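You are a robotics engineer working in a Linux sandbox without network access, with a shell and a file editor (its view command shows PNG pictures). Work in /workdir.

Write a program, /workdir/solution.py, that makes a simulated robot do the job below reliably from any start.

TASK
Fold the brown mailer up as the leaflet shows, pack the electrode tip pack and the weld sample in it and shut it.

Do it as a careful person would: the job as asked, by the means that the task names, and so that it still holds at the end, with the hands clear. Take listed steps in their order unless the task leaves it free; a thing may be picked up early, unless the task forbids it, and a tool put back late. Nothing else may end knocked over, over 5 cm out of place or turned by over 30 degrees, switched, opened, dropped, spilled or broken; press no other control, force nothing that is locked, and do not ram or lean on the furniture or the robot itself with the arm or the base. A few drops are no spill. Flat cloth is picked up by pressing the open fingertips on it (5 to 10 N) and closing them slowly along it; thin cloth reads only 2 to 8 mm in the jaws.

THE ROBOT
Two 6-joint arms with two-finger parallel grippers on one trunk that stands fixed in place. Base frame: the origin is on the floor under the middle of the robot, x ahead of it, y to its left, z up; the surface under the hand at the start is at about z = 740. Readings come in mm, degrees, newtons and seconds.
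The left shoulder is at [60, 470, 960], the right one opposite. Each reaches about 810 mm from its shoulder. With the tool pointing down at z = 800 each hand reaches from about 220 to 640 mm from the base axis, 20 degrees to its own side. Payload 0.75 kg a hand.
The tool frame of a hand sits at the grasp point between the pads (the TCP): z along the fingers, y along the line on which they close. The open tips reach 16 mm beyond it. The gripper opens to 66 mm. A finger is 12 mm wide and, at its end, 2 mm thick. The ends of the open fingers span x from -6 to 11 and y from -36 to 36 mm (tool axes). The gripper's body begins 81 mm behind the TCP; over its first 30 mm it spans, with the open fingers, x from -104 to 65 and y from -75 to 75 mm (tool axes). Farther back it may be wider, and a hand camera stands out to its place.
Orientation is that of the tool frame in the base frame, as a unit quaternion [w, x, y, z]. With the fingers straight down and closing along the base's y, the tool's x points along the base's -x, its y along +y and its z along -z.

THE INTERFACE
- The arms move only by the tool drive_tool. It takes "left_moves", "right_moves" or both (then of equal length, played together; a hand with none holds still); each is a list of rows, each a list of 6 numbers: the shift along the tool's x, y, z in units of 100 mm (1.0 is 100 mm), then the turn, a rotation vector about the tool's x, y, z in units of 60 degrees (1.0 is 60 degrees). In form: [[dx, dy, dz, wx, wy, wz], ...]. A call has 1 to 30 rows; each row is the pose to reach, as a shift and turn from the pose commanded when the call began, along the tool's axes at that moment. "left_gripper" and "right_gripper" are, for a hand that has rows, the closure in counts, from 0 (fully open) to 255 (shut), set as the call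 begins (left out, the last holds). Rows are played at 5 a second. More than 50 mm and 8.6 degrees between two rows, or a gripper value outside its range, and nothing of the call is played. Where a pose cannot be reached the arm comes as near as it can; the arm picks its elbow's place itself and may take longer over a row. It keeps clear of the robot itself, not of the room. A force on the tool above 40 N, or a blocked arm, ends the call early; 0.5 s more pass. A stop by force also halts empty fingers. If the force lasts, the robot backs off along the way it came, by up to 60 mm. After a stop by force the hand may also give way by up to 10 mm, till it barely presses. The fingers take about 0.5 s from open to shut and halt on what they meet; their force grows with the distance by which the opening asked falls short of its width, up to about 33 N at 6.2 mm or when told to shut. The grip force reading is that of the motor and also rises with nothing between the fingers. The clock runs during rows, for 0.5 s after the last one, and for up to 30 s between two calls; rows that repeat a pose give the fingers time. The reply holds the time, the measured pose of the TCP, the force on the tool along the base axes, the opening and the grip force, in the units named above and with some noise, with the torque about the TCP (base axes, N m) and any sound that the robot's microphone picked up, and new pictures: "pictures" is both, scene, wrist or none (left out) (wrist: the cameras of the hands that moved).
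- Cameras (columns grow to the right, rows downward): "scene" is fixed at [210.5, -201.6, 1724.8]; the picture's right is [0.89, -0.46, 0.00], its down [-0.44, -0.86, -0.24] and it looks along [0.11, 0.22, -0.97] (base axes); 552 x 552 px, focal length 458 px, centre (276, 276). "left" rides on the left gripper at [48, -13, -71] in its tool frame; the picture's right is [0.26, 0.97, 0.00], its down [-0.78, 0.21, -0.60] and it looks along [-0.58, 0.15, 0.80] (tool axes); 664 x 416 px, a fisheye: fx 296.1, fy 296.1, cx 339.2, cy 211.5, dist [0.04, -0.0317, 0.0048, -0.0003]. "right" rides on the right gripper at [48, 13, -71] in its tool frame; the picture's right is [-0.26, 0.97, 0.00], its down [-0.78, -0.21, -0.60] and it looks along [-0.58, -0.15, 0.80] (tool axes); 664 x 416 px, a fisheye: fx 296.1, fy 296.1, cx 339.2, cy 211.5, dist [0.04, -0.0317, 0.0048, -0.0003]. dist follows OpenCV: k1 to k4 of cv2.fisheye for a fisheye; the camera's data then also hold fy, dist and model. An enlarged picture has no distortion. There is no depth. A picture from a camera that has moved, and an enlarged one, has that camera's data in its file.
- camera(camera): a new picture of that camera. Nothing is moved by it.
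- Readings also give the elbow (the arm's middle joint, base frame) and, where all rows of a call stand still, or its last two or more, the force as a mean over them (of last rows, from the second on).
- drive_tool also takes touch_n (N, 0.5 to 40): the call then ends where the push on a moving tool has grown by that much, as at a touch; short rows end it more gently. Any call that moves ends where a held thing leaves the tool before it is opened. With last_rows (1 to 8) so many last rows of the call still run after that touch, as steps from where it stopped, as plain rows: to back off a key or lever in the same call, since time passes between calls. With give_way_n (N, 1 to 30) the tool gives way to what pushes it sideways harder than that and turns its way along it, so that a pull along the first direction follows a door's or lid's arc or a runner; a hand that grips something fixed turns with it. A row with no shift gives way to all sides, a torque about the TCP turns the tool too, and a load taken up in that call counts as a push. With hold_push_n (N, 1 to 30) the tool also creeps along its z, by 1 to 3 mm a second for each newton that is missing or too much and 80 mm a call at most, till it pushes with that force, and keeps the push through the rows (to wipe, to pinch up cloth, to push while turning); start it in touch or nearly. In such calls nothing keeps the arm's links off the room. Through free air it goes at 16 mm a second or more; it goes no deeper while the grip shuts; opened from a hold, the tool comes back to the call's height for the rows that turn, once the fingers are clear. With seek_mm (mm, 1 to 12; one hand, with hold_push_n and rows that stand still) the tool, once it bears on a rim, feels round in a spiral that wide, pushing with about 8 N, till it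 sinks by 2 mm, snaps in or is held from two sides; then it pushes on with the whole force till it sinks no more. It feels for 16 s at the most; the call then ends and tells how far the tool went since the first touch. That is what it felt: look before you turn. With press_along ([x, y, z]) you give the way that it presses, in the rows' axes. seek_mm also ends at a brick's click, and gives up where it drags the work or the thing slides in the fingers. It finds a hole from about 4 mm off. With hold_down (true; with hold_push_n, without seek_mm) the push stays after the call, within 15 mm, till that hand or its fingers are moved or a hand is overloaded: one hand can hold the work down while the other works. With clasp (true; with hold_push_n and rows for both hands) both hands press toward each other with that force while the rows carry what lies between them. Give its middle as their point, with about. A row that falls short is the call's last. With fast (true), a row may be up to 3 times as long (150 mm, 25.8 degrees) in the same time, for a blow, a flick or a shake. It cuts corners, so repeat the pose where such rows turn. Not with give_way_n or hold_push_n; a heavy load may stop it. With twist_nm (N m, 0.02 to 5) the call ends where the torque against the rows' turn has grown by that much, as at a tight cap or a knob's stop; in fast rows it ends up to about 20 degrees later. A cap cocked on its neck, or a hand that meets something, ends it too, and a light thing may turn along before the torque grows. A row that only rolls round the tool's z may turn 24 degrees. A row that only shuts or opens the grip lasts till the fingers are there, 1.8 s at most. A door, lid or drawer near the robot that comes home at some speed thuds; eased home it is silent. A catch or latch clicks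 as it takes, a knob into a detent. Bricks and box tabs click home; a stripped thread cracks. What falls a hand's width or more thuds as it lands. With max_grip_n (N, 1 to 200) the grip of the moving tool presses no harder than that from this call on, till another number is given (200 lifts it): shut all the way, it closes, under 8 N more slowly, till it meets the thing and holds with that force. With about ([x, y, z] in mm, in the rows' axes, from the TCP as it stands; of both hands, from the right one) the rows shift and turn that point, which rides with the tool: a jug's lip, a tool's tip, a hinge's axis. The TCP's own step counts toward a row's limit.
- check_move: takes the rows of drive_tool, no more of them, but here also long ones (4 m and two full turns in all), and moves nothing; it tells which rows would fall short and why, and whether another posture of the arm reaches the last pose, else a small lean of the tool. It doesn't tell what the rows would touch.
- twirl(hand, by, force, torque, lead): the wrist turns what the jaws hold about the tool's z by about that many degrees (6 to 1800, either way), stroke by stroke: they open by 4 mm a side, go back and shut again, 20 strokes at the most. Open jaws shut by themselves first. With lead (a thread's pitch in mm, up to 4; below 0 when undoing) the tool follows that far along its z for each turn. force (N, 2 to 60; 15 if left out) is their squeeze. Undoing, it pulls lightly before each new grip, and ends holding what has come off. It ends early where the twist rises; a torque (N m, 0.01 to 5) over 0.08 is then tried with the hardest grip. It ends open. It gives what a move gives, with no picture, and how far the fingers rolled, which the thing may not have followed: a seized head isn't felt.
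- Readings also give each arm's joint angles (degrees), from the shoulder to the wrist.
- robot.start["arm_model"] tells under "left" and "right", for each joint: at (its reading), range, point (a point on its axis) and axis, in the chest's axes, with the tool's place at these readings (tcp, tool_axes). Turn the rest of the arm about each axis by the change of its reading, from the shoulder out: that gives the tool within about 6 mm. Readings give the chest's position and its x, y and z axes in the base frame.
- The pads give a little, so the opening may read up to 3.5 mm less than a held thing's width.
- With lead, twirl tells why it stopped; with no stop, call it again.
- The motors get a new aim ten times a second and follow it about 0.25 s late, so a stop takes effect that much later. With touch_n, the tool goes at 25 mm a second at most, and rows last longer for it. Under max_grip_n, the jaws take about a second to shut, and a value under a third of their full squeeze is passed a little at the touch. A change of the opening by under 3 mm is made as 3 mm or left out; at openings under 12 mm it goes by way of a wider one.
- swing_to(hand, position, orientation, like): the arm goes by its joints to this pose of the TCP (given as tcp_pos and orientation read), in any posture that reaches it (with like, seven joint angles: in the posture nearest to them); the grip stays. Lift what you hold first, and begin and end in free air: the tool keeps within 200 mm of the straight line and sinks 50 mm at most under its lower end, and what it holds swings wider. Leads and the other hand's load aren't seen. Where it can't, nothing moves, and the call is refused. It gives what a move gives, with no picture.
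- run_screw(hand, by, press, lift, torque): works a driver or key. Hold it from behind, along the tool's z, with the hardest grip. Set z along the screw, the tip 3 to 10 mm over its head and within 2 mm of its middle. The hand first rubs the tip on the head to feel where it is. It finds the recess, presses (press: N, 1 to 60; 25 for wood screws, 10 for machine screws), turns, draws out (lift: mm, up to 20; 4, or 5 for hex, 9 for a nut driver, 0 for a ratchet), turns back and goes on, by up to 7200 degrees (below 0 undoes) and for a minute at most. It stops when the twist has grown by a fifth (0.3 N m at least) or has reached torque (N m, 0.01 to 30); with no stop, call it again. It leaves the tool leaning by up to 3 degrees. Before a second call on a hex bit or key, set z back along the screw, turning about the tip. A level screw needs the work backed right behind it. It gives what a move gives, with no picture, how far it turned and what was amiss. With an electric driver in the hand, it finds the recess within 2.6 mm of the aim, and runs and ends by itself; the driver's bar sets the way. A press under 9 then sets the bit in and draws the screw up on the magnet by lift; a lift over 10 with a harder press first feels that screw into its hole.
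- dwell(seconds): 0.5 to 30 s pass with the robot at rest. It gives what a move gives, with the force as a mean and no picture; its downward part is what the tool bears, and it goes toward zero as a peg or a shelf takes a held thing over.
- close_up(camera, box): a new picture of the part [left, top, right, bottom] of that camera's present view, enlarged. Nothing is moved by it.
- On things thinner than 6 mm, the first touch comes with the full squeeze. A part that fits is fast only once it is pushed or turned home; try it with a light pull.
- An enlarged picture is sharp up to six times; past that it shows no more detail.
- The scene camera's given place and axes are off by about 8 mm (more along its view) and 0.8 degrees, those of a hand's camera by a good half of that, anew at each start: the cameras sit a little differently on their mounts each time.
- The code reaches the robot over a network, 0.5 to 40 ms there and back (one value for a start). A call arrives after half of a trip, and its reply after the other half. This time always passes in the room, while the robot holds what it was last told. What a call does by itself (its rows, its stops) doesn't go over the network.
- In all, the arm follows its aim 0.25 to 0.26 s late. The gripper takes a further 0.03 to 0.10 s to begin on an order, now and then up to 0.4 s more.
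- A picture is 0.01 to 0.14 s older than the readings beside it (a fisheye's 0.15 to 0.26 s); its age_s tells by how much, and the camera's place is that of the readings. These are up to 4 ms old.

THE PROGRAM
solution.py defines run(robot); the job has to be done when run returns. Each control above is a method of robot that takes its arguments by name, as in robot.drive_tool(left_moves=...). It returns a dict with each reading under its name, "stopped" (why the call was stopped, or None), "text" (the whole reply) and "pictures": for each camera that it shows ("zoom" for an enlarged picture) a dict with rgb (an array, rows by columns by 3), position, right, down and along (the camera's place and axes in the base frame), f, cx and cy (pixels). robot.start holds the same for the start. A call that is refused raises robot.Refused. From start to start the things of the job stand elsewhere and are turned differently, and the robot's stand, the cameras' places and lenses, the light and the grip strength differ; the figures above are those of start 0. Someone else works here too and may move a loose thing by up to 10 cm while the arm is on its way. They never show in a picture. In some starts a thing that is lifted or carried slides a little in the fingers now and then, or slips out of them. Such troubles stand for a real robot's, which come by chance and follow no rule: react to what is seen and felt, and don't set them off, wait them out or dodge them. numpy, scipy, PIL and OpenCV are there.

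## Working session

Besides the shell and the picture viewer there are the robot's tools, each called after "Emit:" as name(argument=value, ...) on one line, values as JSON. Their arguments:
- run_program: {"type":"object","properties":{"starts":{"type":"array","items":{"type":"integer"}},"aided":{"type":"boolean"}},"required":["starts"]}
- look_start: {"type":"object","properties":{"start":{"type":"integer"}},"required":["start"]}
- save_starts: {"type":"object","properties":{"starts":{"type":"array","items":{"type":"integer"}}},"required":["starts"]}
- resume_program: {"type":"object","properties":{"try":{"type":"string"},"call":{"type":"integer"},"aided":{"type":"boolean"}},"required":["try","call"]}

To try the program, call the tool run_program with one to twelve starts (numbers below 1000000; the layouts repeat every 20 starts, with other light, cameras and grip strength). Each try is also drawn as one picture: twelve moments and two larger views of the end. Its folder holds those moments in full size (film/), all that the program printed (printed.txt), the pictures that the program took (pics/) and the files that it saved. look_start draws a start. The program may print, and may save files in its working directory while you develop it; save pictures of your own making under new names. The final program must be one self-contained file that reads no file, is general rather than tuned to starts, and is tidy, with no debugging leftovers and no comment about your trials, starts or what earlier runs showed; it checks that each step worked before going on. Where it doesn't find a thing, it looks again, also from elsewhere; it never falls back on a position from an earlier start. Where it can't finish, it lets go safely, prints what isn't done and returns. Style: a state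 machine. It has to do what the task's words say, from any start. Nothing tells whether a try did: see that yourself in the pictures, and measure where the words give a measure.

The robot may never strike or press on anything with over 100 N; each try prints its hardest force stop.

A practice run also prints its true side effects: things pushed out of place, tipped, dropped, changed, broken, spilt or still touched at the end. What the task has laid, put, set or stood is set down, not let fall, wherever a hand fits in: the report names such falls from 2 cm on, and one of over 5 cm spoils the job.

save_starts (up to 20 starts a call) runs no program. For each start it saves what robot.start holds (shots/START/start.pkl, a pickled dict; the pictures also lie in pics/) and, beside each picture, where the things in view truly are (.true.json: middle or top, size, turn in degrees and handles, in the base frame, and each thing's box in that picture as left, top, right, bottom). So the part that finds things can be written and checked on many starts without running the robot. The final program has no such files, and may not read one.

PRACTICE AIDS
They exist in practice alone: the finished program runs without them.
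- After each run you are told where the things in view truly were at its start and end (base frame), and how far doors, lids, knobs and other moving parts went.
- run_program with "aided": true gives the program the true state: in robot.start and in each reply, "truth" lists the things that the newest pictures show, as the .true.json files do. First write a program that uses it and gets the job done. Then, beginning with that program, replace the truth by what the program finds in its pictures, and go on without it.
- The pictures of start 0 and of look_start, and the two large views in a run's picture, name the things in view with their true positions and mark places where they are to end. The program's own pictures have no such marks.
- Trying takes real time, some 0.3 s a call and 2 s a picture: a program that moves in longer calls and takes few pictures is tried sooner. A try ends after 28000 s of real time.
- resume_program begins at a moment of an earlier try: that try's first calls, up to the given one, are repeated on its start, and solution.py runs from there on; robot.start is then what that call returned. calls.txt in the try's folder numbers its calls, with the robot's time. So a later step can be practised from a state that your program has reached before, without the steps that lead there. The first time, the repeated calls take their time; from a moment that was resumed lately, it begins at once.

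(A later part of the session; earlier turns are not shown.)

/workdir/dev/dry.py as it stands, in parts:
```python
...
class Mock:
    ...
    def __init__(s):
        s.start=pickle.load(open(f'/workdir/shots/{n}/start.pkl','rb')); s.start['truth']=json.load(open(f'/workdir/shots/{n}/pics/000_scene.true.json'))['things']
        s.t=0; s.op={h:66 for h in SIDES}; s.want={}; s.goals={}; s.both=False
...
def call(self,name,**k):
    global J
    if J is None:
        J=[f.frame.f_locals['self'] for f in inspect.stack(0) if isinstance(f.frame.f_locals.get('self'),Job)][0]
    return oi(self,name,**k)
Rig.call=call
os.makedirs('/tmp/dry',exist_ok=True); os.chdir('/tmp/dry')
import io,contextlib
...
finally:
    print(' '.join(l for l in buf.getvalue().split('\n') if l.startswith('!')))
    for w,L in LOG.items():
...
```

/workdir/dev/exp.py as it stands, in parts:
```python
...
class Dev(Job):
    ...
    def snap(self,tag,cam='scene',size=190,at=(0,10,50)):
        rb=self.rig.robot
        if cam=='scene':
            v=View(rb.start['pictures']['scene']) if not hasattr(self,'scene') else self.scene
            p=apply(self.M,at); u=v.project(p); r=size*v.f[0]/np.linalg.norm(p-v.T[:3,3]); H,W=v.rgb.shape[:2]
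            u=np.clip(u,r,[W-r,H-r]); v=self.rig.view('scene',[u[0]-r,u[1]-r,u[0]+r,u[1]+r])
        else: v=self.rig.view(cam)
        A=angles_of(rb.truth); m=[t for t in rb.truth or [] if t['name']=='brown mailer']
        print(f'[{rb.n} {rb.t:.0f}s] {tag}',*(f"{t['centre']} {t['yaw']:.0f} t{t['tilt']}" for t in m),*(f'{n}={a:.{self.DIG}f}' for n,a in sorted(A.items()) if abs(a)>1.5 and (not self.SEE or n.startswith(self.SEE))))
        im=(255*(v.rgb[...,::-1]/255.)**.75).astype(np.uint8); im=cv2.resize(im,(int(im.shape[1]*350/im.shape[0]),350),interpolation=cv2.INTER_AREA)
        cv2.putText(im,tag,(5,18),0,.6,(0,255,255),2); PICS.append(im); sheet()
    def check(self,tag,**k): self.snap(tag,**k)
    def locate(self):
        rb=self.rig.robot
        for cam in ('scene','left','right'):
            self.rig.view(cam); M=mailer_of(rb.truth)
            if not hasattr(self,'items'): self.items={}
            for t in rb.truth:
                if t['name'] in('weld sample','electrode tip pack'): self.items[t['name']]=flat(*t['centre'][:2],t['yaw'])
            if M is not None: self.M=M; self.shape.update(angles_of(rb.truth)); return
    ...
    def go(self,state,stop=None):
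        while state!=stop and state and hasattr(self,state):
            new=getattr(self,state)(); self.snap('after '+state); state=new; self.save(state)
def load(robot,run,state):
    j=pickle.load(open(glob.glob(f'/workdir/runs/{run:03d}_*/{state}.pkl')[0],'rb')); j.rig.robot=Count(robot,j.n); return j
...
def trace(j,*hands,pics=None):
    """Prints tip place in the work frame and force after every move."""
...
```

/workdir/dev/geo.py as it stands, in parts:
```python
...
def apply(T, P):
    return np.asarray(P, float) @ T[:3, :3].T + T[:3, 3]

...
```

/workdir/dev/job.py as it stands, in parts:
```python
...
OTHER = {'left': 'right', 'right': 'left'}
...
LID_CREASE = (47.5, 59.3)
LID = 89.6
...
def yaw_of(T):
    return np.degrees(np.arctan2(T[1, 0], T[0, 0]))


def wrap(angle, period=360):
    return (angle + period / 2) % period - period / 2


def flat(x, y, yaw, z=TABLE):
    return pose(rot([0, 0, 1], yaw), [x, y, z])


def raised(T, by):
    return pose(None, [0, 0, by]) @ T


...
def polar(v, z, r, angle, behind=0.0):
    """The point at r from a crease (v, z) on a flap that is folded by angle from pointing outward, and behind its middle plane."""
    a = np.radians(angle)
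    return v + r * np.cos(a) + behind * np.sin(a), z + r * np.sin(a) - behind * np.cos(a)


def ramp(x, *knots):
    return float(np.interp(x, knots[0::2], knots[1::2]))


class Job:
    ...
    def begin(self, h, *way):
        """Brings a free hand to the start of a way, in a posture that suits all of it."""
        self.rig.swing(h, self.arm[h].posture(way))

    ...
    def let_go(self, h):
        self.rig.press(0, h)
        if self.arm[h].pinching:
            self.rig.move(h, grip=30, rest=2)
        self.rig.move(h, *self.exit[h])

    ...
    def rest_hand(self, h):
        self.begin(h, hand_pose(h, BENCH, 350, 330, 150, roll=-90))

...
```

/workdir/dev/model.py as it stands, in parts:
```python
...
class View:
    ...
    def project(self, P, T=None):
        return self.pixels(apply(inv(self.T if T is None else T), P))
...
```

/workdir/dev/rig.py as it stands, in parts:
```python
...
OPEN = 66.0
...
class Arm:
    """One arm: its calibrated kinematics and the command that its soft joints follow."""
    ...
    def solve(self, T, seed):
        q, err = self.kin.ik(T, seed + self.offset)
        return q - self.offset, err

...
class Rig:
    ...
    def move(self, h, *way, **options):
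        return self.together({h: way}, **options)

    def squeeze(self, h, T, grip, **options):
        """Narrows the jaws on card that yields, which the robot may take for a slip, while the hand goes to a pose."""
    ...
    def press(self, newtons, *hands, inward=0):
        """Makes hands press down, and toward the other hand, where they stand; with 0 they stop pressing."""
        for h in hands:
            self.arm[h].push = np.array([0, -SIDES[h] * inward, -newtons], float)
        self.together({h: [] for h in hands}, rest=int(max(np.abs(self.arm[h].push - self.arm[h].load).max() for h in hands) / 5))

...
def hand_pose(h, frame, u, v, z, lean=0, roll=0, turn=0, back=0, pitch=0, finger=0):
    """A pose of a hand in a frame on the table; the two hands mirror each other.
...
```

```bash
cd /workdir; cat >> dev/job.py <<'E'

    def pack_item(self, h, name, u, grip_z, release_z):
        self.locate()
        item = self.items[name]
        A = hand_pose(h, flat(*item[:2, 3], wrap(yaw_of(item) - 90, 180)), 0, 0, grip_z, 12)
        B = self.at(h, u, 0, release_z, 12)
        high = 105
        self.begin(h, raised(A, high), A, raised(A, high), raised(B, high - release_z), B)
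        self.rig.move(h, raised(A, 25), grip=OPEN)
        self.rig.move(h, A, step=8)
        self.rig.move(h, grip=0, max_grip_n=20, rest=5)
        width = self.arm[h].opening
        self.rig.move(h, raised(A, high - 10), raised(B, high - release_z), step=16)
        self.check('over')
        self.rig.move(h, raised(B, 20), step=12)
        self.rig.move(h, B, step=5, rest=1)
        self.check('in')
        self.rig.move(h, grip=width + 7, max_grip_n=200, rest=2)
        self.rig.move(h, raised(B, high - release_z), step=12)
        self.rest_hand(h)

    def pack(self):
        self.pack_item('right', 'electrode tip pack', 0, 9, 19)
        self.pack_item('left', 'weld sample', 2, 4, 23)
        return 'shut_lid'

    def hold_rim(self, h):
        """Presses two fingertips on the outer edge of a side wall, where the lid passes them."""
        at = lambda v, z: self.at(h, 0, v, z, 24)
        self.exit[h] = [at(88, 75), at(140, 150)]
        self.begin(h, at(140, 150), at(84, 60))
        self.rig.move(h, at(90, 85), grip=30)
        self.rig.move(h, at(84, 72), at(84, 61), step=5)
        self.rig.press(10, h, inward=3)

    def shut_lid(self):
        """One finger brings the lid down while the other curls the tuck flap in behind the front wall."""
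        h, opening = 'right', 44
        self.locate()
        self.hold_rim(OTHER[h])
        self.locate()
        on_lid = lambda lid, r, behind=CARD / 2: np.array(polar(*LID_CREASE, r, 90 + lid, behind))
        def at(point, pitch, lean):
            u, z = polar(*point, 6 * np.sin(np.radians(lean)), 90 + pitch)
            return self.at(h, u, 40, z, lean, pitch=pitch)
        def wedge(lid, tuck, lean=45, r=26):
            lower = np.array(polar(*on_lid(lid, LID, 0), r, 90 + lid + tuck, CARD / 2))
            upper = min((on_lid(lid, s) for s in range(25, 88)), key=lambda p: abs(np.linalg.norm(p - lower) - opening))
            return at((lower + upper) / 2, np.degrees(np.arctan2(*(upper - lower)[::-1])), lean)
        push = [at(on_lid(a, 66, 4), -40, ramp(a, -50, 62, 20, 50)) for a in range(-60, 46, 15)]
        curl = [wedge(45, t) for t in range(0, 121, 15)] + [wedge(a, 120) for a in (52, 59, 66)]
        down = [wedge(a, t) for a, t in ((69, 105), (72, 80), (75, 50), (78, 20), (84, 0), (91, 0))]
        clear = self.at(h, 125, 150, 130, 62, pitch=-40)
        self.begin(h, clear, *push, *curl, *down, raised(down[-1], 80))
        self.rig.move(h, self.at(h, 125, 100, 100, 62, pitch=-40), grip=0)
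        self.rig.move(h, *push, step=12)
        self.check('pushed')
        self.rig.move(h, grip=opening, rest=2)
        self.rig.move(h, *curl[:9], step=6)
        self.check('curled')
        self.rig.move(h, *curl[9:], step=5, rest=1)
        self.check('entered')
        self.rig.move(h, *down, step=5)
        self.rig.press(8, h)
        self.check('down')
        self.rig.call('dwell', seconds=10)
        self.rig.press(0, h)
        self.rig.move(h, raised(down[-1], 20), step=5)
        self.rig.move(h, raised(down[-1], 80))
        self.rest_hand(h)
        self.let_go(OTHER[h])
        return 'done'
E
cat > solution.py <<'E'
import sys; sys.path.insert(0,'/workdir/dev')
from exp import *
def run(robot):
    j=load(robot,41,'pack'); j.SEE=('lid','tuck','wing')
    trace(j,'right','left')
    j.go('pack')
E
python3 dev/dry.py 1 | tail -12
```

```text
! pack 42s
pack/pack_item r: hands=28 rail-lid=7 ~hands=28
pack/pack_item l: rail-lid=8Traceback (most recent call last):
  File "/workdir/dev/dry.py", line 106, in <module>
    with contextlib.redirect_stdout(buf): runpy.run_path('/workdir/solution.py')['run'](m)
                                          ~~~~~~~~~~~~~~~~~~~~~~~~~~~~~~~~~~~~~~~~~~~~~^^^
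  File "/workdir/solution.py", line 6, in run
    j.go('pack')
    ~~~~^^^^^^^^
  File "/workdir/dev/dry.py", line 89, in go
    t=m.t; new=getattr(self,state)(); self.shape.update(AFTER.get(state,{})); print(f'! {state} {m.t-t:.0f}s'); state=new
               ~~~~~~~~~~~~~~~~~~~^^
  File "/workdir/dev/job.py", line 416, in shut_lid
    self.begin(h, clear, *push, *curl, *down, raised(down[-1], 80))
    ~~~~~~~~~~^^^^^^^^^^^^^^^^^^^^^^^^^^^^^^^^^^^^^^^^^^^^^^^^^^^^^
  File "/workdir/dev/job.py", line 61, in begin
    self.rig.swing(h, self.arm[h].posture(way))
                      ~~~~~~~~~~~~~~~~~~~^^^^^
  File "/workdir/dev/rig.py", line 88, in posture
    raise Trouble(f'the {self.side} hand cannot follow the way from {way[0][:3, 3].round()}')
rig.Trouble: the right hand cannot follow the way from [ 535. -146.  876.]
```

```bash
cd /workdir; python3 - <<'E'
s=open('dev/dry.py').read()
s=s.replace("os.makedirs('/tmp/dry'","""op_=Arm.posture
def posture(self,way):
    try: return op_(self,way)
    except Trouble:
        q=np.r_[50,30,90,0,50,0]
        for i,T in enumerate(way):
            q,e=self.solve(T,q)
            if e>.5 or abs(q[4])<14 or min((q-self.kin.range[:,0]).min(),(self.kin.range[:,1]-q).min())<4 or i%4==0: print(f'! \\n{i}',T[:3,3].round(),q.round(),round(e,1))
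        raise
Arm.posture=posture
os.makedirs('/tmp/dry'""")
open('dev/dry.py','w').write(s)
E
python3 dev/dry.py 1 2>/dev/null| tail -32; python3 - <<'E'
import pickle
print(pickle.load(open('/workdir/shots/1/start.pkl','rb'))['arm_model']['right']['range'])
E
```

```text
! pack 42s !  !  !  !  !  !  !  ! 
pack/pack_item r: hands=28 rail-lid=7 ~hands=28
pack/pack_item l: rail-lid=8
[[-175.0, 175.0], [-104.0, 70.0], [0.0, 0.0], [2.0, 178.0], [-175.0, 175.0], [-105.0, 126.0], [-175.0, 175.0]]
```

```bash
cd /workdir; sed -i "s/print(f'! \\\\n{i}'/print(f'! {i}'/; s/print(' '.join(l for l in buf/print('\\\\n'.join(l for l in buf/" dev/dry.py; python3 dev/dry.py 1 2>/dev/null| tail -32
```

```text
! pack 42s
! 0 [ 535. -146.  876.] [ 16.  59.  54.  68.  86. -73.] 0.0
! 1 [515. -37. 839.] [ 27.  69.  40.  71.  78. -66.] 0.0
! 4 [477. -38. 873.] [ 29.  58.  53.  67.  78. -67.] 0.0
! 8 [413. -40. 860.] [ 33.  49.  71.  64.  74. -72.] 0.0
! 12 [384. -41. 871.] [ 38.  36.  87.  58.  57. -84.] 0.0
! 16 [394. -41. 853.] [ 39.  35.  92.  60.  45. -95.] 0.0
! 20 [386. -41. 829.] [  43.   32.  103.   77.   27. -124.] 0.0
! 24 [356. -43. 831.] [  44.   31.  104.   72.   34. -111.] 0.0
pack/pack_item r: hands=28 rail-lid=7 ~hands=28
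pack/pack_item l: rail-lid=8
```

```bash
cd /workdir; python3 - <<'E'
s=open('dev/job.py').read()
s=s.replace("return self.at(h, u, 40, z, lean, pitch=pitch)","return self.at(h, u, ramp(lean, 45, 40, 70, 55), z, lean, pitch=pitch)")
s=s.replace("ramp(a, -50, 62, 20, 50)","ramp(a, -45, 72, 20, 50)").replace("self.at(h, 125, 150, 130, 62, pitch=-40)","self.at(h, 115, 160, 130, 72, pitch=-40)").replace("self.at(h, 125, 100, 100, 62, pitch=-40)","self.at(h, 112, 100, 92, 72, pitch=-40)")
open('dev/job.py','w').write(s)
E
python3 dev/dry.py 1 2>&1| tail -32
```

```text
! pack 42s
! shut_lid 46s
pack/pack_item r: hands=28 rail-lid=7 ~hands=28
pack/pack_item l: rail-lid=8
shut_lid r: finger-lid=0 finger-tuck=1 finger-wingR=0
```

Emit:
resume_program(try="041_start1", call=300, aided=true)

```text
start 1: the program ran to its end; ended at 579 s after 53 calls; force stops 0; side effects: none; picture: runs/042_start1/film.png
truly, at the start (base frame, mm): brown mailer middle [335.0, -42.0, 741.0], turned -93.0 degrees; electrode tip pack middle [312.0, -290.0, 748.0], turned -22.0 degrees; brown mailer inside top [339.0, -42.0, 743.0], turned -93.0 degrees; weld sample middle [484.0, 195.0, 748.0], turned 118.0 degrees; brown mailer right back ear middle [404.0, -145.0, 741.0], turned to 0.0 degrees (shut 90.0, open 0.0); brown mailer right inner wall middle [327.0, -218.0, 741.0], turned to -0.0 degrees (shut 90.0, open 0.0); brown mailer right wall top middle [328.0, -187.0, 741.0], turned to -0.0 degrees (shut 90.0, open 0.0); brown mailer right lid wing middle [480.0, -142.0, 741.0], turned to 0.0 degrees (shut 90.0, open 0.0); brown mailer right outer wall middle [330.0, -154.0, 741.0], turned to -0.0 degrees (shut 90.0, open 0.0); brown mailer back wall middle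 [411.0, -45.0, 741.0], turned to -0.0 degrees (shut 90.0, open 0.0); brown mailer lid middle [484.0, -49.0, 741.0], turned to -0.0 degrees (shut 90.0, open 0.0); brown mailer right front ear middle [257.0, -138.0, 741.0], turned to -0.0 degrees (shut 90.0, open 0.0); brown mailer tuck flap middle [554.0, -52.0, 741.0], turned to -0.0 degrees (shut 90.0, open 0.0); brown mailer left front ear middle [266.0, 61.0, 741.0], turned to -0.0 degrees (shut 90.0, open 0.0); brown mailer left outer wall middle [340.0, 71.0, 741.0], turned to -0.0 degrees (shut 90.0, open 0.0); brown mailer left wall top middle [342.0, 103.0, 741.0], turned to -0.0 degrees (shut 90.0, open 0.0)
truly, at the end (base frame, mm): brown mailer middle [322.0, 20.0, 741.0], turned -136.0 degrees; electrode tip pack middle [324.0, 20.0, 751.0], turned -135.0 degrees; brown mailer inside top [325.0, 17.0, 743.0], turned -136.0 degrees; weld sample middle [325.0, 19.0, 767.0], turned 45.0 degrees; brown mailer left lid wing middle [393.0, 57.0, 842.0], turned to 76.0 degrees (shut 90.0, open 0.0); brown mailer left wall top middle [380.0, 75.0, 800.0], turned to 82.6 degrees (shut 90.0, open 0.0); brown mailer left front ear middle [362.0, 95.0, 769.0], turned to 89.5 degrees (shut 90.0, open 0.0); brown mailer left outer wall middle [383.0, 78.0, 771.0], turned to 89.6 degrees (shut 90.0, open 0.0); brown mailer left inner wall middle [377.0, 73.0, 772.0], turned to 96.6 degrees (shut 90.0, open 0.0); brown mailer tuck flap middle [335.0, 7.0, 904.0], turned to 50.0 degrees (shut 90.0, open 0.0); brown mailer left back ear middle [398.0, 56.0, 769.0], turned to 89.4 degrees (shut 90.0, open 0.0); brown mailer lid middle [351.0, -11.0, 844.0], turned to 3.6 degrees (shut 90.0, open 0.0); brown mailer front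 wall middle [290.0, 54.0, 770.0], turned to 89.5 degrees (shut 90.0, open 0.0); brown mailer back wall middle [354.0, -13.0, 771.0], turned to 90.7 degrees (shut 90.0, open 0.0); brown mailer right lid wing middle [281.0, -49.0, 842.0], turned to 75.0 degrees (shut 90.0, open 0.0); brown mailer right wall top middle [264.0, -35.0, 800.0], turned to 82.7 degrees (shut 90.0, open 0.0)
truly, parts that move: brown mailer right back ear turns from 90 (shut) to 0 (open) degrees: 0 at the start, 0 to 95.1 on the way, 89.4 at the end; brown mailer right inner wall turns from 90 (shut) to 0 (open) degrees: -0 at the start, -0 to 110.6 on the way, 96.5 at the end; brown mailer right wall top turns from 90 (shut) to 0 (open) degrees: -0 at the start, -0 to 88.6 on the way, 82.7 at the end; brown mailer right lid wing turns from 90 (shut) to 0 (open) degrees: 0 at the start, 0 to 172 on the way, 75 at the end; brown mailer right outer wall turns from 90 (shut) to 0 (open) degrees: -0 at the start, -0 to 90.6 on the way, 89.5 at the end; brown mailer back wall turns from 90 (shut) to 0 (open) degrees: -0 at the start, -0 to 91.3 on the way, 90.7 at the end; brown mailer lid turns from 90 (shut) to 0 (open) degrees: -0 at the start, -72.2 to 14.4 on the way, 3.6 at the end; brown mailer right front ear turns from 90 (shut) to 0 (open) degrees: -0 at the start, -0 to 94.7 on the way, 89.4 at the end
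18 r [ -61 -331  149] e[ 1  1 -1] F[ 7  4 -1] o57 l [ 10 344   2] e[-1  0 -2] F[0 0 4] o48
319 r [ -61 -331  150] e[1 1 0] F[ 5  4 -1] o57 l [  2   2 101] e[ 0  2 -4] F[-3  6  1] o48
[320 524s] over [401.0, 4.0, 741.0] -88 t0 lid=-38 tuck=50 wingL=95 wingR=75
321 r [ -61 -331  150] e[1 1 0] F[ 5  3 -2] o57 l [-1  0 38] e[-3  0 -5] F[ 3 -3  2] o48
322 r [ -61 -331  150] e[1 1 0] F[ 4  2 -2] o57 l [ 1  1 21] e[-1  1 -2] F[-1  1  7] o48
[323 527s] in [401.0, 4.0, 741.0] -88 t0
324 r [ -61 -331  150] e[1 1 0] F[ 4  2 -2] o57 l [ 2  0 23] e[0 0 0] F[-6  7 -1] o54
325 r [ -61 -331  150] e[1 1 0] F[ 4  3 -2] o57 l [  3   1 101] e[ 1  1 -4] F[-1  2 -6] o54
[327 532s] after pack [402.0, 6.0, 741.0] -88 t0 wingL=75 wingR=75
SAVED shut_lid call 327
330 r [ -63 -333  150] e[1 1 0] F[ 4  2 -2] o57 l [ 2 88 85] e[ 2 -2  0] F[-8  8  2] o30
331 r [ -63 -333  151] e[1 1 1] F[ 4  3 -2] o57 l [-1 84 60] e[-1  0 -1] F[ 2 -2  6] o30
332 r [ -63 -333  151] e[1 1 1] F[ 3  2 -2] o57 l [-1 84 60] e[-1 -1 -1] F[ 0  1 12] o30
335 r [ 111 -100   88] e[-1  0 -4] F[-14  -6   6] o0 l [ 0 83 60] e[ 0 -1 -1] F[ 1  2 12] o30
336 r [  8 -44 108] e[ 1 -1 -5] F[15  8 -6] o0 l [-3 84 52] e[-3  0 -9] F[ 2 -1  3] o30
[337 547s] pushed [378.0, 0.0, 741.0] -103 t0 lid=11 tuck=50 wingL=76 wingR=75
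338 r [  7 -44 108] e[ 0 -1 -4] F[12  6 -6] o44 l [-4 85 51] e[ -4   1 -10] F[ 2 -1  3] o30
339 r [  0 -42  97] e[ 1 -2 -1] F[-11  -8   2] o44 l [-5 86 50] e[ -5   1 -11] F[0 0 3] o30
[340 552s] curled [352.0, 3.0, 741.0] -118 t0 lid=4 tuck=50 wingL=76 wingR=75
341 r [ -8 -41  80] e[ 3 -1  2] F[ 8  6 -4] o44 l [-5 86 50] e[ -5   2 -11] F[0 0 2] o30
[342 554s] entered [347.0, 6.0, 741.0] -121 t0 lid=14 tuck=50 wingL=76 wingR=75
343 r [-43 -40  66] e[3 0 2] F[ 9  5 -4] o44 l [-5 86 49] e[ -5   2 -12] F[0 0 3] o30
344 r [-47 -43  57] e[-1 -3 -7] F[4 1 5] o44 l [-5 86 49] e[ -5   2 -12] F[0 1 3] o30
[345 559s] down [324.0, 19.0, 741.0] -136 t0 lid=4 wingL=76 wingR=75
347 r [-44 -37  63] e[2 3 0] F[-1  0 -6] o44 l [-6 87 48] e[ -6   3 -13] F[0 1 3] o30
348 r [-46 -40  82] e[ 1  0 -1] F[ 5  6 -7] o44 l [-6 87 48] e[ -6   3 -13] F[0 2 3] o30
349 r [-44 -40 144] e[2 0 1] F[-2  0 -7] o44 l [-6 87 48] e[ -6   3 -13] F[0 0 3] o30
351 r [ -60 -331  149] e[ 3  3 -1] F[ 8  5 -3] o44 l [ 3 82 61] e[ 3 -2  0] F[ 0  0 -6] o30
352 r [ -61 -332  149] e[ 3  2 -1] F[ 8  5 -3] o44 l [  2 140 151] e[2 0 1] F[ 9 -8 -2] o30
[353 579s] after shut_lid [322.0, 20.0, 741.0] -136 t0 lid=4 tuck=50 wingL=76 wingR=75
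SAVED done call 353
```

```bash
cd /workdir; head -24 runs/042_start1/printed.txt | cut -c1-200
```

```text
303 r [ -16 -355   34] e[-1  0  0] F[4 0 4] o66 l [-48 118 138] e[-1  3  3] F[ 6 -6 -4] o30
304 r [ -16 -354   10] e[-1  0  1] F[1 1 5] o66 l [-48 118 138] e[-1  3  3] F[ 5 -6 -5] o30
305 r [ -13 -354   10] e[3 0 1] F[-5 -2  3] o50 l [-48 118 139] e[-1  3  3] F[ 5 -5 -4] o30
306 r [  0  -3 100] e[ 0 -3 -5] F[-12 -15  -1] o50 l [-48 119 139] e[-1  4  3] F[ 5 -4 -4] o30
[307 502s] over [399.0, 8.0, 741.0] -87 t0 lid=-38 tuck=51 wingL=95 wingR=94
308 r [-1 -1 34] e[-1 -1 -5] F[3 4 3] o50 l [-48 119 139] e[-2  4  4] F[ 4 -4 -4] o30
309 r [-1  0 18] e[-1  0 -1] F[4 4 7] o50 l [-48 119 139] e[-2  4  4] F[ 4 -3 -4] o30
[310 506s] in [399.0, 8.0, 741.0] -87 t0
311 r [ 0  1 18] e[ 0  1 -1] F[-12 -15   4] o55 l [-48 119 140] e[-2  4  4] F[ 4 -3 -4] o30
312 r [  2  -2 100] e[ 2 -2 -5] F[-2 -2 -7] o57 l [-48 119 140] e[-2  4  4] F[ 3 -3 -4] o30
316 r [ -60 -330  149] e[ 1  2 -1] F[ 8  5 -1] o57 l [ 12 345  31] e[1 1 2] F[ 3 -2  4] o66
317 r [ -60 -331  149] e[ 1  1 -1] F[ 8  4 -2] o57 l [ 11 344   4] e[0 0 0] F[3 0 4] o66
318 r [ -61 -331  149] e[ 1  1 -1] F[ 7  4 -1] o57 l [ 10 344   2] e[-1  0 -2] F[0 0 4] o48
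319 r [ -61 -331  150] e[1 1 0] F[ 5  4 -1] o57 l [  2   2 101] e[ 0  2 -4] F[-3  6  1] o48
[320 524s] over [401.0, 4.0, 741.0] -88 t0 lid=-38 tuck=50 wingL=95 wingR=75
321 r [ -61 -331  150] e[1 1 0] F[ 5  3 -2] o57 l [-1  0 38] e[-3  0 -5] F[ 3 -3  2] o48
322 r [ -61 -331  150] e[1 1 0] F[ 4  2 -2] o57 l [ 1  1 21] e[-1  1 -2] F[-1  1  7] o48
[323 527s] in [401.0, 4.0, 741.0] -88 t0
324 r [ -61 -331  150] e[1 1 0] F[ 4  2 -2] o57 l [ 2  0 23] e[0 0 0] F[-6  7 -1] o54
325 r [ -61 -331  150] e[1 1 0] F[ 4  3 -2] o57 l [  3   1 101] e[ 1  1 -4] F[-1  2 -6] o54
[327 532s] after pack [402.0, 6.0, 741.0] -88 t0 wingL=75 wingR=75
SAVED shut_lid call 327
330 r [ -63 -333  150] e[1 1 0] F[ 4  2 -2] o57 l [ 2 88 85] e[ 2 -2  0] F[-8  8  2] o30
331 r [ -63 -333  151] e[1 1 1] F[ 4  3 -2] o57 l [-1 84 60] e[-1  0 -1] F[ 2 -2  6] o30
```

View /workdir/view/a.png

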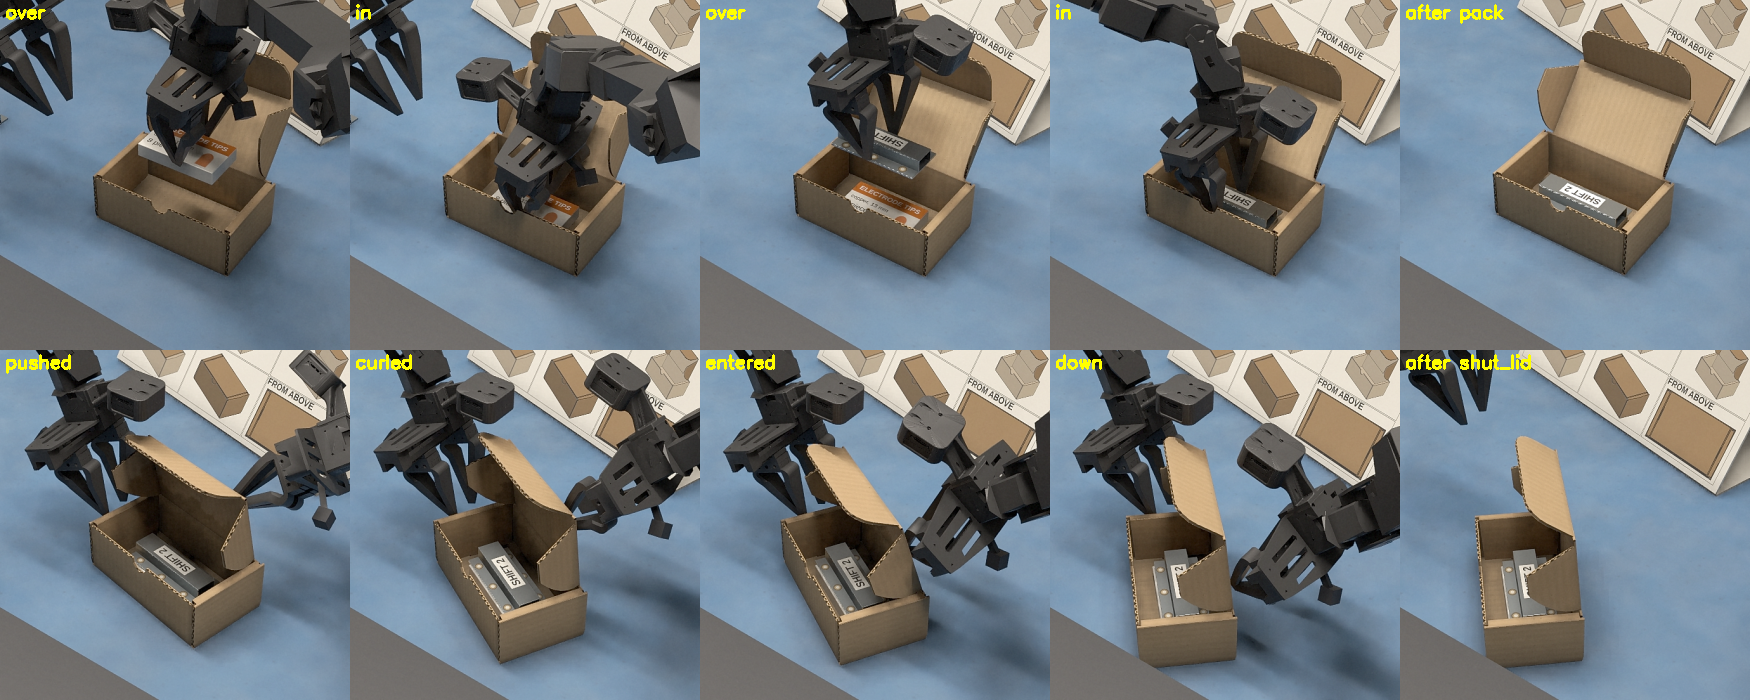

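```bash
cd /workdir; python3 - <<'E'
s=open('dev/job.py').read()
old=s[s.index("        high = 105\n"):s.index("    def pack(self):")]
new='''        way = [raised(A, 85), self.at(h, -42, 150, 95, 12), self.at(h, -42, 10, 95, 12), self.at(h, u, 0, 85, 12)]
        self.begin(h, way[0], A, *way, B)
        self.rig.move(h, raised(A, 25), grip=OPEN)
        self.rig.move(h, A, step=8)
        self.rig.move(h, grip=0, max_grip_n=20, rest=5)
        width = self.arm[h].opening
        self.rig.move(h, *way, step=16)
        self.rig.move(h, raised(B, 20), step=12)
        self.rig.move(h, B, step=5, rest=1)
        self.rig.move(h, grip=width + 7, max_grip_n=200, rest=2)
        self.rig.move(h, *way[::-1], step=16)
        self.check('packed')

'''
s=s.replace(old,new)
s=s.replace("self.rig.move(h, at(90, 85), grip=30)","self.rig.move(h, at(90, 85), grip=54)").replace("self.rig.press(10, h, inward=3)","self.rig.press(14, h, inward=4)")
s=s.replace("on_lid(a, 66, 4)","on_lid(a, 68, 4)")
open('dev/job.py','w').write(s)
E
cat > solution.py <<'E'
import sys; sys.path.insert(0,'/workdir/dev')
from exp import *
def run(robot):
    j=load(robot,41,'pack'); j.SEE=('lid','tuck','wing')
    j.go('pack','shut_lid')
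    trace(j,'right','left')
    j.go('shut_lid')
E
python3 dev/dry.py 1 2>&1| tail -32
```

```text
! pack 49s
! shut_lid 44s
pack/pack_item r: hands=29 rail-lid=7
pack/pack_item l: rail-lid=8
shut_lid/hold_rim l: finger-wingL=10
shut_lid r: finger-lid=1 finger-tuck=1 finger-wingR=0
shut_lid/let_go l: finger-wingL=10
```

Emit:
resume_program(try="041_start1", call=300, aided=true)

```text
start 1: the program crashed; ended at 520 s after 17 calls; force stops 0; side effects: weld sample is still touched; picture: runs/043_start1/film.png
truly, at the start (base frame, mm): brown mailer middle [335.0, -42.0, 741.0], turned -93.0 degrees; electrode tip pack middle [312.0, -290.0, 748.0], turned -22.0 degrees; brown mailer inside top [339.0, -42.0, 743.0], turned -93.0 degrees; weld sample middle [484.0, 195.0, 748.0], turned 118.0 degrees; brown mailer right back ear middle [404.0, -145.0, 741.0], turned to 0.0 degrees (shut 90.0, open 0.0); brown mailer right inner wall middle [327.0, -218.0, 741.0], turned to -0.0 degrees (shut 90.0, open 0.0); brown mailer right wall top middle [328.0, -187.0, 741.0], turned to -0.0 degrees (shut 90.0, open 0.0); brown mailer right lid wing middle [480.0, -142.0, 741.0], turned to 0.0 degrees (shut 90.0, open 0.0); brown mailer right outer wall middle [330.0, -154.0, 741.0], turned to -0.0 degrees (shut 90.0, open 0.0); brown mailer back wall middle [411.0, -45.0, 741.0], turned to -0.0 degrees (shut 90.0, open 0.0); brown mailer lid middle [484.0, -49.0, 741.0], turned to -0.0 degrees (shut 90.0, open 0.0); brown mailer right front ear middle [257.0, -138.0, 741.0], turned to -0.0 degrees (shut 90.0, open 0.0); brown mailer tuck flap middle [554.0, -52.0, 741.0], turned to -0.0 degrees (shut 90.0, open 0.0); brown mailer left front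 ear middle [266.0, 61.0, 741.0], turned to -0.0 degrees (shut 90.0, open 0.0); brown mailer left outer wall middle [340.0, 71.0, 741.0], turned to -0.0 degrees (shut 90.0, open 0.0); brown mailer left wall top middle [342.0, 103.0, 741.0], turned to -0.0 degrees (shut 90.0, open 0.0)
truly, at the end (base frame, mm): brown mailer middle [398.0, 7.0, 741.0], turned -87.0 degrees; electrode tip pack middle [399.0, 5.0, 751.0], turned -87.0 degrees; brown mailer inside top [402.0, 7.0, 743.0], turned -87.0 degrees; weld sample middle [402.0, 348.0, 748.0], turned 89.0 degrees; brown mailer left outer wall middle [393.0, 90.0, 771.0], turned to 89.5 degrees (shut 90.0, open 0.0); brown mailer left back ear middle [420.0, 88.0, 769.0], turned to 89.4 degrees (shut 90.0, open 0.0); brown mailer left wall top middle [393.0, 87.0, 800.0], turned to 82.5 degrees (shut 90.0, open 0.0); brown mailer left front ear middle [367.0, 85.0, 769.0], turned to 89.4 degrees (shut 90.0, open 0.0); brown mailer left inner wall middle [394.0, 83.0, 772.0], turned to 96.7 degrees (shut 90.0, open 0.0); brown mailer right wall top middle [403.0, -74.0, 800.0], turned to 83.1 degrees (shut 90.0, open 0.0); brown mailer right outer wall middle [403.0, -77.0, 771.0], turned to 89.5 degrees (shut 90.0, open 0.0); brown mailer right front ear middle [376.0, -75.0, 769.0], turned to 89.4 degrees (shut 90.0, open 0.0); brown mailer left lid wing middle [453.0, 80.0, 847.0], turned to 94.9 degrees (shut 90.0, open 0.0); brown mailer right inner wall middle [402.0, -70.0, 772.0], turned to 96.1 degrees (shut 90.0, open 0.0); brown mailer right lid wing middle [460.0, -61.0, 847.0], turned to 94.1 degrees (shut 90.0, open 0.0); brown mailer back wall middle [445.0, 9.0, 771.0], turned to 89.0 degrees (shut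 90.0, open 0.0)
truly, parts that move: brown mailer right back ear turns from 90 (shut) to 0 (open) degrees: 0 at the start, 0 to 0 on the way, 0 at the end; brown mailer right inner wall turns from 90 (shut) to 0 (open) degrees: -0 at the start, -0 to 96.1 on the way, 96.1 at the end; brown mailer right wall top turns from 90 (shut) to 0 (open) degrees: -0 at the start, -0 to 83.8 on the way, 83.1 at the end; brown mailer right lid wing turns from 90 (shut) to 0 (open) degrees: 0 at the start, 0 to 94.2 on the way, 94.1 at the end; brown mailer right outer wall turns from 90 (shut) to 0 (open) degrees: -0 at the start, -0 to 89.5 on the way, 89.5 at the end; brown mailer back wall turns from 90 (shut) to 0 (open) degrees: -0 at the start, -0 to 89.3 on the way, 89 at the end; brown mailer lid turns from 90 (shut) to 0 (open) degrees: -0 at the start, -38.5 to -0 on the way, -37.1 at the end; brown mailer right front ear turns from 90 (shut) to 0 (open) degrees: -0 at the start, -0 to 89.4 on the way, 89.4 at the end
[312 514s] packed [398.0, 7.0, 741.0] -87 t0 lid=-37 tuck=50 wingL=95 wingR=94
Traceback (most recent call last):
  File "solution.py", line 5, in run
    j.go('pack','shut_lid')
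    ~~~~^^^^^^^^^^^^^^^^^^^
  File "/workdir/dev/exp.py", line 66, in go
    new=getattr(self,state)(); self.snap('after '+state); state=new; self.save(state)
  File "/workdir/dev/job.py", line 384, in pack
    self.pack_item('left', 'weld sample', 2, 4, 23)
    ~~~~~~~~~~~~~~^^^^^^^^^^^^^^^^^^^^^^^^^^^^^^^^^
  File "/workdir/dev/job.py", line 373, in pack_item
    self.rig.move(h, grip=0, max_grip_n=20, rest=5)
    ~~~~~~~~~~~~~^^^^^^^^^^^^^^^^^^^^^^^^^^^^^^^^^^
  File "/workdir/dev/rig.py", line 169, in move
    return self.together({h: way}, **options)
           ~~~~~~~~~~~~~^^^^^^^^^^^^^^^^^^^^^
  File "/workdir/dev/rig.py", line 166, in together
    return self.play(goals, **options)
           ~~~~~~~~~^^^^^^^^^^^^^^^^^^
  File "/workdir/dev/rig.py", line 151, in play
    raise (Slipped if 'left the tool' in reply['text'] else Trouble)('a move was cut short: ' + ' '.join(told))
rig.Slipped: a move was cut short: stopped in row 5 (left hand): the held thing left the tool; the commanded pose is now the measured one
```

View /workdir/view/a.png

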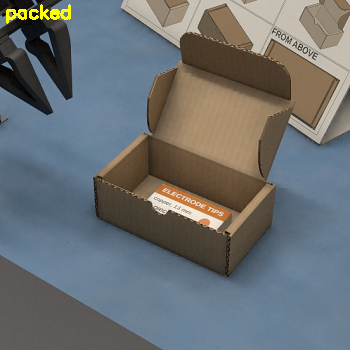

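```bash
cd /workdir; cat > /tmp/ws.py <<'E'
import sys; sys.path.insert(0,'/workdir/dev')
from exp import *
import json
out=[]
for n in range(20):
    st=pickle.load(open(f'shots/{n}/start.pkl','rb'))
    for cam in('left','right'):
        for t in json.load(open(f'shots/{n}/pics/000_{cam}.true.json'))['things']:
            if t['name']=='weld sample':
                v=View(st['pictures'][cam]); F=flat(*t['centre'][:2],t['yaw']); d=np.linalg.norm(v.T[:3,3]-F[:3,3]); u=v.project(F[:3,3])
                if 60<u[0]<600 and 40<u[1]<300:
                    g=np.stack(np.meshgrid(np.arange(-75,75,.5),np.arange(50,-50,-.5),[8]),-1)[:,:,0]
                    uv=v.project(apply(F,g)).astype('f4'); im=cv2.remap(v.rgb[...,::-1],uv[...,0],uv[...,1],cv2.INTER_CUBIC); cv2.putText(im,f'{n}{cam[0]} {d:.0f}',(3,14),0,.5,(0,255,255),1); out.append((d,im))
out=[i for d,i in sorted(out,key=lambda a:a[0])][:8]; print(len(out))
while len(out)%4: out.append(out[0]*0)
cv2.imwrite('view/a.png',np.vstack([np.hstack(out[i:i+4]) for i in range(0,len(out),4)]))
E
python3 /tmp/ws.py
```

```text
8
```

View /workdir/view/a.png

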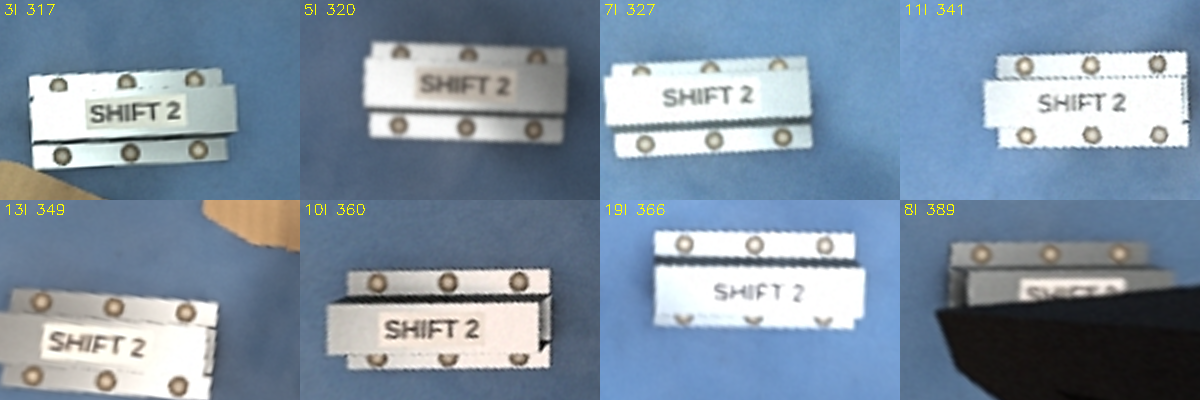

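```bash
cd /workdir; python3 - <<'E'
s=open('dev/job.py').read()
s=s.replace("def pack_item(self, h, name, u, grip_z, release_z):","def pack_item(self, h, name, u, grip_z, release_z, wide):")
s=s.replace("""        self.rig.move(h, raised(A, 25), grip=OPEN)
        self.rig.move(h, A, step=8)
        self.rig.move(h, grip=0, max_grip_n=20, rest=5)
        width""","""        self.rig.move(h, raised(A, 25), grip=wide)
        self.rig.move(h, A, step=8)
        self.rig.squeeze(h, A, 0, max_grip_n=20, rest=5)
        print('width', self.arm[h].opening)
        width""")
s=s.replace("'electrode tip pack', 0, 9, 19)","'electrode tip pack', 0, 9, 19, OPEN)").replace("'weld sample', 2, 4, 23)","'weld sample', 2, 8, 28, 44)")
open('dev/job.py','w').write(s)
E
```

```text
(no output)
```

Emit:
resume_program(try="041_start1", call=300, aided=true)

```text
start 1: the program ran to its end; ended at 583 s after 51 calls; force stops 0; side effects: none; picture: runs/044_start1/film.png
truly, at the start (base frame, mm): brown mailer middle [335.0, -42.0, 741.0], turned -93.0 degrees; electrode tip pack middle [312.0, -290.0, 748.0], turned -22.0 degrees; brown mailer inside top [339.0, -42.0, 743.0], turned -93.0 degrees; weld sample middle [484.0, 195.0, 748.0], turned 118.0 degrees; brown mailer right back ear middle [404.0, -145.0, 741.0], turned to 0.0 degrees (shut 90.0, open 0.0); brown mailer right inner wall middle [327.0, -218.0, 741.0], turned to -0.0 degrees (shut 90.0, open 0.0); brown mailer right wall top middle [328.0, -187.0, 741.0], turned to -0.0 degrees (shut 90.0, open 0.0); brown mailer right lid wing middle [480.0, -142.0, 741.0], turned to 0.0 degrees (shut 90.0, open 0.0); brown mailer right outer wall middle [330.0, -154.0, 741.0], turned to -0.0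 degrees (shut 90.0, open 0.0); brown mailer back wall middle [411.0, -45.0, 741.0], turned to -0.0 degrees (shut 90.0, open 0.0); brown mailer lid middle [484.0, -49.0, 741.0], turned to -0.0 degrees (shut 90.0, open 0.0); brown mailer right front ear middle [257.0, -138.0, 741.0], turned to -0.0 degrees (shut 90.0, open 0.0); brown mailer tuck flap middle [554.0, -52.0, 741.0], turned to -0.0 degrees (shut 90.0, open 0.0); brown mailer left front ear middle [266.0, 61.0, 741.0], turned to -0.0 degrees (shut 90.0, open 0.0); brown mailer left outer wall middle [340.0, 71.0, 741.0], turned to -0.0 degrees (shut 90.0, open 0.0); brown mailer left wall top middle [342.0, 103.0, 741.0], turned to -0.0 degrees (shut 90.0, open 0.0)
truly, at the end (base frame, mm): brown mailer middle [399.0, 6.0, 741.0], turned -87.0 degrees; electrode tip pack middle [399.0, 6.0, 751.0], turned -87.0 degrees; brown mailer inside top [403.0, 6.0, 743.0], turned -87.0 degrees; brown mailer left wall top middle [394.0, 86.0, 800.0], turned to 82.6 degrees (shut 90.0, open 0.0); brown mailer left outer wall middle [394.0, 89.0, 771.0], turned to 89.6 degrees (shut 90.0, open 0.0); brown mailer left lid wing middle [397.0, 76.0, 777.0], turned to 94.9 degrees (shut 90.0, open 0.0); brown mailer left inner wall middle [395.0, 82.0, 772.0], turned to 96.6 degrees (shut 90.0, open 0.0); brown mailer lid middle [399.0, 6.0, 797.0], turned to 91.5 degrees (shut 90.0, open 0.0); brown mailer back wall middle [445.0, 9.0, 771.0], turned to 91.2 degrees (shut 90.0, open 0.0); brown mailer tuck flap middle [355.0, 3.0, 770.0], turned to 88.0 degrees (shut 90.0, open 0.0); brown mailer front wall middle [352.0, 3.0, 770.0], turned to 89.2 degrees (shut 90.0, open 0.0); brown mailer right wall top middle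 [403.0, -74.0, 800.0], turned to 82.9 degrees (shut 90.0, open 0.0); brown mailer right lid wing middle [405.0, -64.0, 777.0], turned to 94.1 degrees (shut 90.0, open 0.0); brown mailer right inner wall middle [403.0, -70.0, 772.0], turned to 96.3 degrees (shut 90.0, open 0.0); brown mailer right front ear middle [377.0, -76.0, 769.0], turned to 89.4 degrees (shut 90.0, open 0.0); brown mailer right outer wall middle [404.0, -77.0, 771.0], turned to 89.6 degrees (shut 90.0, open 0.0)
truly, parts that move: brown mailer right back ear turns from 90 (shut) to 0 (open) degrees: 0 at the start, 0 to 0 on the way, 0 at the end; brown mailer right inner wall turns from 90 (shut) to 0 (open) degrees: -0 at the start, -0 to 96.3 on the way, 96.3 at the end; brown mailer right wall top turns from 90 (shut) to 0 (open) degrees: -0 at the start, -0 to 83.8 on the way, 82.9 at the end; brown mailer right lid wing turns from 90 (shut) to 0 (open) degrees: 0 at the start, 0 to 94.2 on the way, 94.1 at the end; brown mailer right outer wall turns from 90 (shut) to 0 (open) degrees: -0 at the start, -0 to 89.6 on the way, 89.6 at the end; brown mailer back wall turns from 90 (shut) to 0 (open) degrees: -0 at the start, -0 to 91.3 on the way, 91.2 at the end; brown mailer lid turns from 90 (shut) to 0 (open) degrees: -0 at the start, -38.5 to 91.5 on the way, 91.5 at the end; brown mailer right front ear turns from 90 (shut) to 0 (open) degrees: -0 at the start, -0 to 89.4 on the way, 89.4 at the end
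width 49.7
[312 514s] packed [398.0, 7.0, 741.0] -87 t0 lid=-37 tuck=50 wingL=95 wingR=94
width 23.5
[324 538s] packed [398.0, 7.0, 741.0] -87 t0 lid=-37 tuck=50 wingL=95 wingR=94
[325 538s] after pack [398.0, 7.0, 741.0] -87 t0 lid=-37 tuck=50 wingL=95 wingR=94
SAVED shut_lid call 325
328 r [ -16 -354   98] e[-2  0  4] F[ 2  1 -3] o56 l [ 1 88 84] e[ 1 -2 -1] F[-8  8  3] o54
329 r [ -16 -354   98] e[-2  0  4] F[ 3  0 -2] o56 l [-1 83 60] e[-1 -1 -1] F[ 2 -1  7] o54
330 r [ -16 -354   99] e[-2  0  5] F[ 2  1 -4] o56 l [-1 82 60] e[-1 -2 -1] F[-7  7 13] o54
333 r [ 111 -101   89] e[-1 -1 -3] F[-14  -6   5] o0 l [ 0 83 60] e[ 0 -1 -1] F[-8  8 14] o54
334 r [  8 -45 112] e[ 3 -2 -2] F[15  7 -4] o0 l [ 0 82 60] e[ 0 -2 -1] F[-5  6 14] o54
[335 551s] pushed [398.0, 7.0, 741.0] -87 t0 lid=41 tuck=50 wingL=95 wingR=94
336 r [  7 -43 112] e[ 1  0 -1] F[ 8  4 -4] o44 l [ 0 82 60] e[ 0 -2 -1] F[-5  6 14] o54
337 r [ -4 -37 100] e[-3  3  2] F[-13  -9   6] o45 l [ 0 82 60] e[ 0 -2 -1] F[-2  3 14] o54
[338 557s] curled [399.0, 6.0, 741.0] -87 t0 lid=47 tuck=113 wingL=95 wingR=94
339 r [-14 -37  81] e[-2  3  4] F[ 7  7 -3] o45 l [ 0 82 60] e[ 0 -2 -1] F[-2  3 15] o54
[340 559s] entered [399.0, 6.0, 741.0] -87 t0 lid=65 tuck=114 wingL=95 wingR=94
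341 r [-43 -39  68] e[3 1 4] F[10  8 -3] o43 l [ 0 82 60] e[ 0 -2 -1] F[-1  2 14] o54
342 r [-46 -41  62] e[ 0 -1 -2] F[ 0  0 13] o44 l [ 0 82 60] e[ 0 -2 -1] F[ 0  2 14] o54
[343 564s] down [399.0, 6.0, 741.0] -87 t0 lid=92 tuck=88 wingL=95 wingR=94
345 r [-46 -41  63] e[ 0 -1 -1] F[-6 -6  3] o43 l [ 0 82 60] e[ 0 -2 -1] F[-1  2 15] o54
346 r [-45 -39  84] e[2 1 1] F[ 0  1 -6] o43 l [ 0 82 60] e[ 0 -2 -1] F[-1  2 15] o54
347 r [-47 -40 143] e[0 0 0] F[-1 -1 -6] o43 l [ 0 82 60] e[ 0 -2 -1] F[-1  3 14] o54
349 r [ -63 -331  149] e[ 3  3 -1] F[ 8  5 -2] o43 l [-1 85 59] e[-1  1 -2] F[ 6 -5 -5] o54
350 r [ -63 -332  149] e[ 3  2 -1] F[ 7  4 -2] o43 l [  1 141 150] e[1 1 0] F[ 8 -6 -3] o54
[351 583s] after shut_lid [399.0, 6.0, 741.0] -87 t0 lid=92 tuck=88 wingL=95 wingR=94
SAVED done call 351
```

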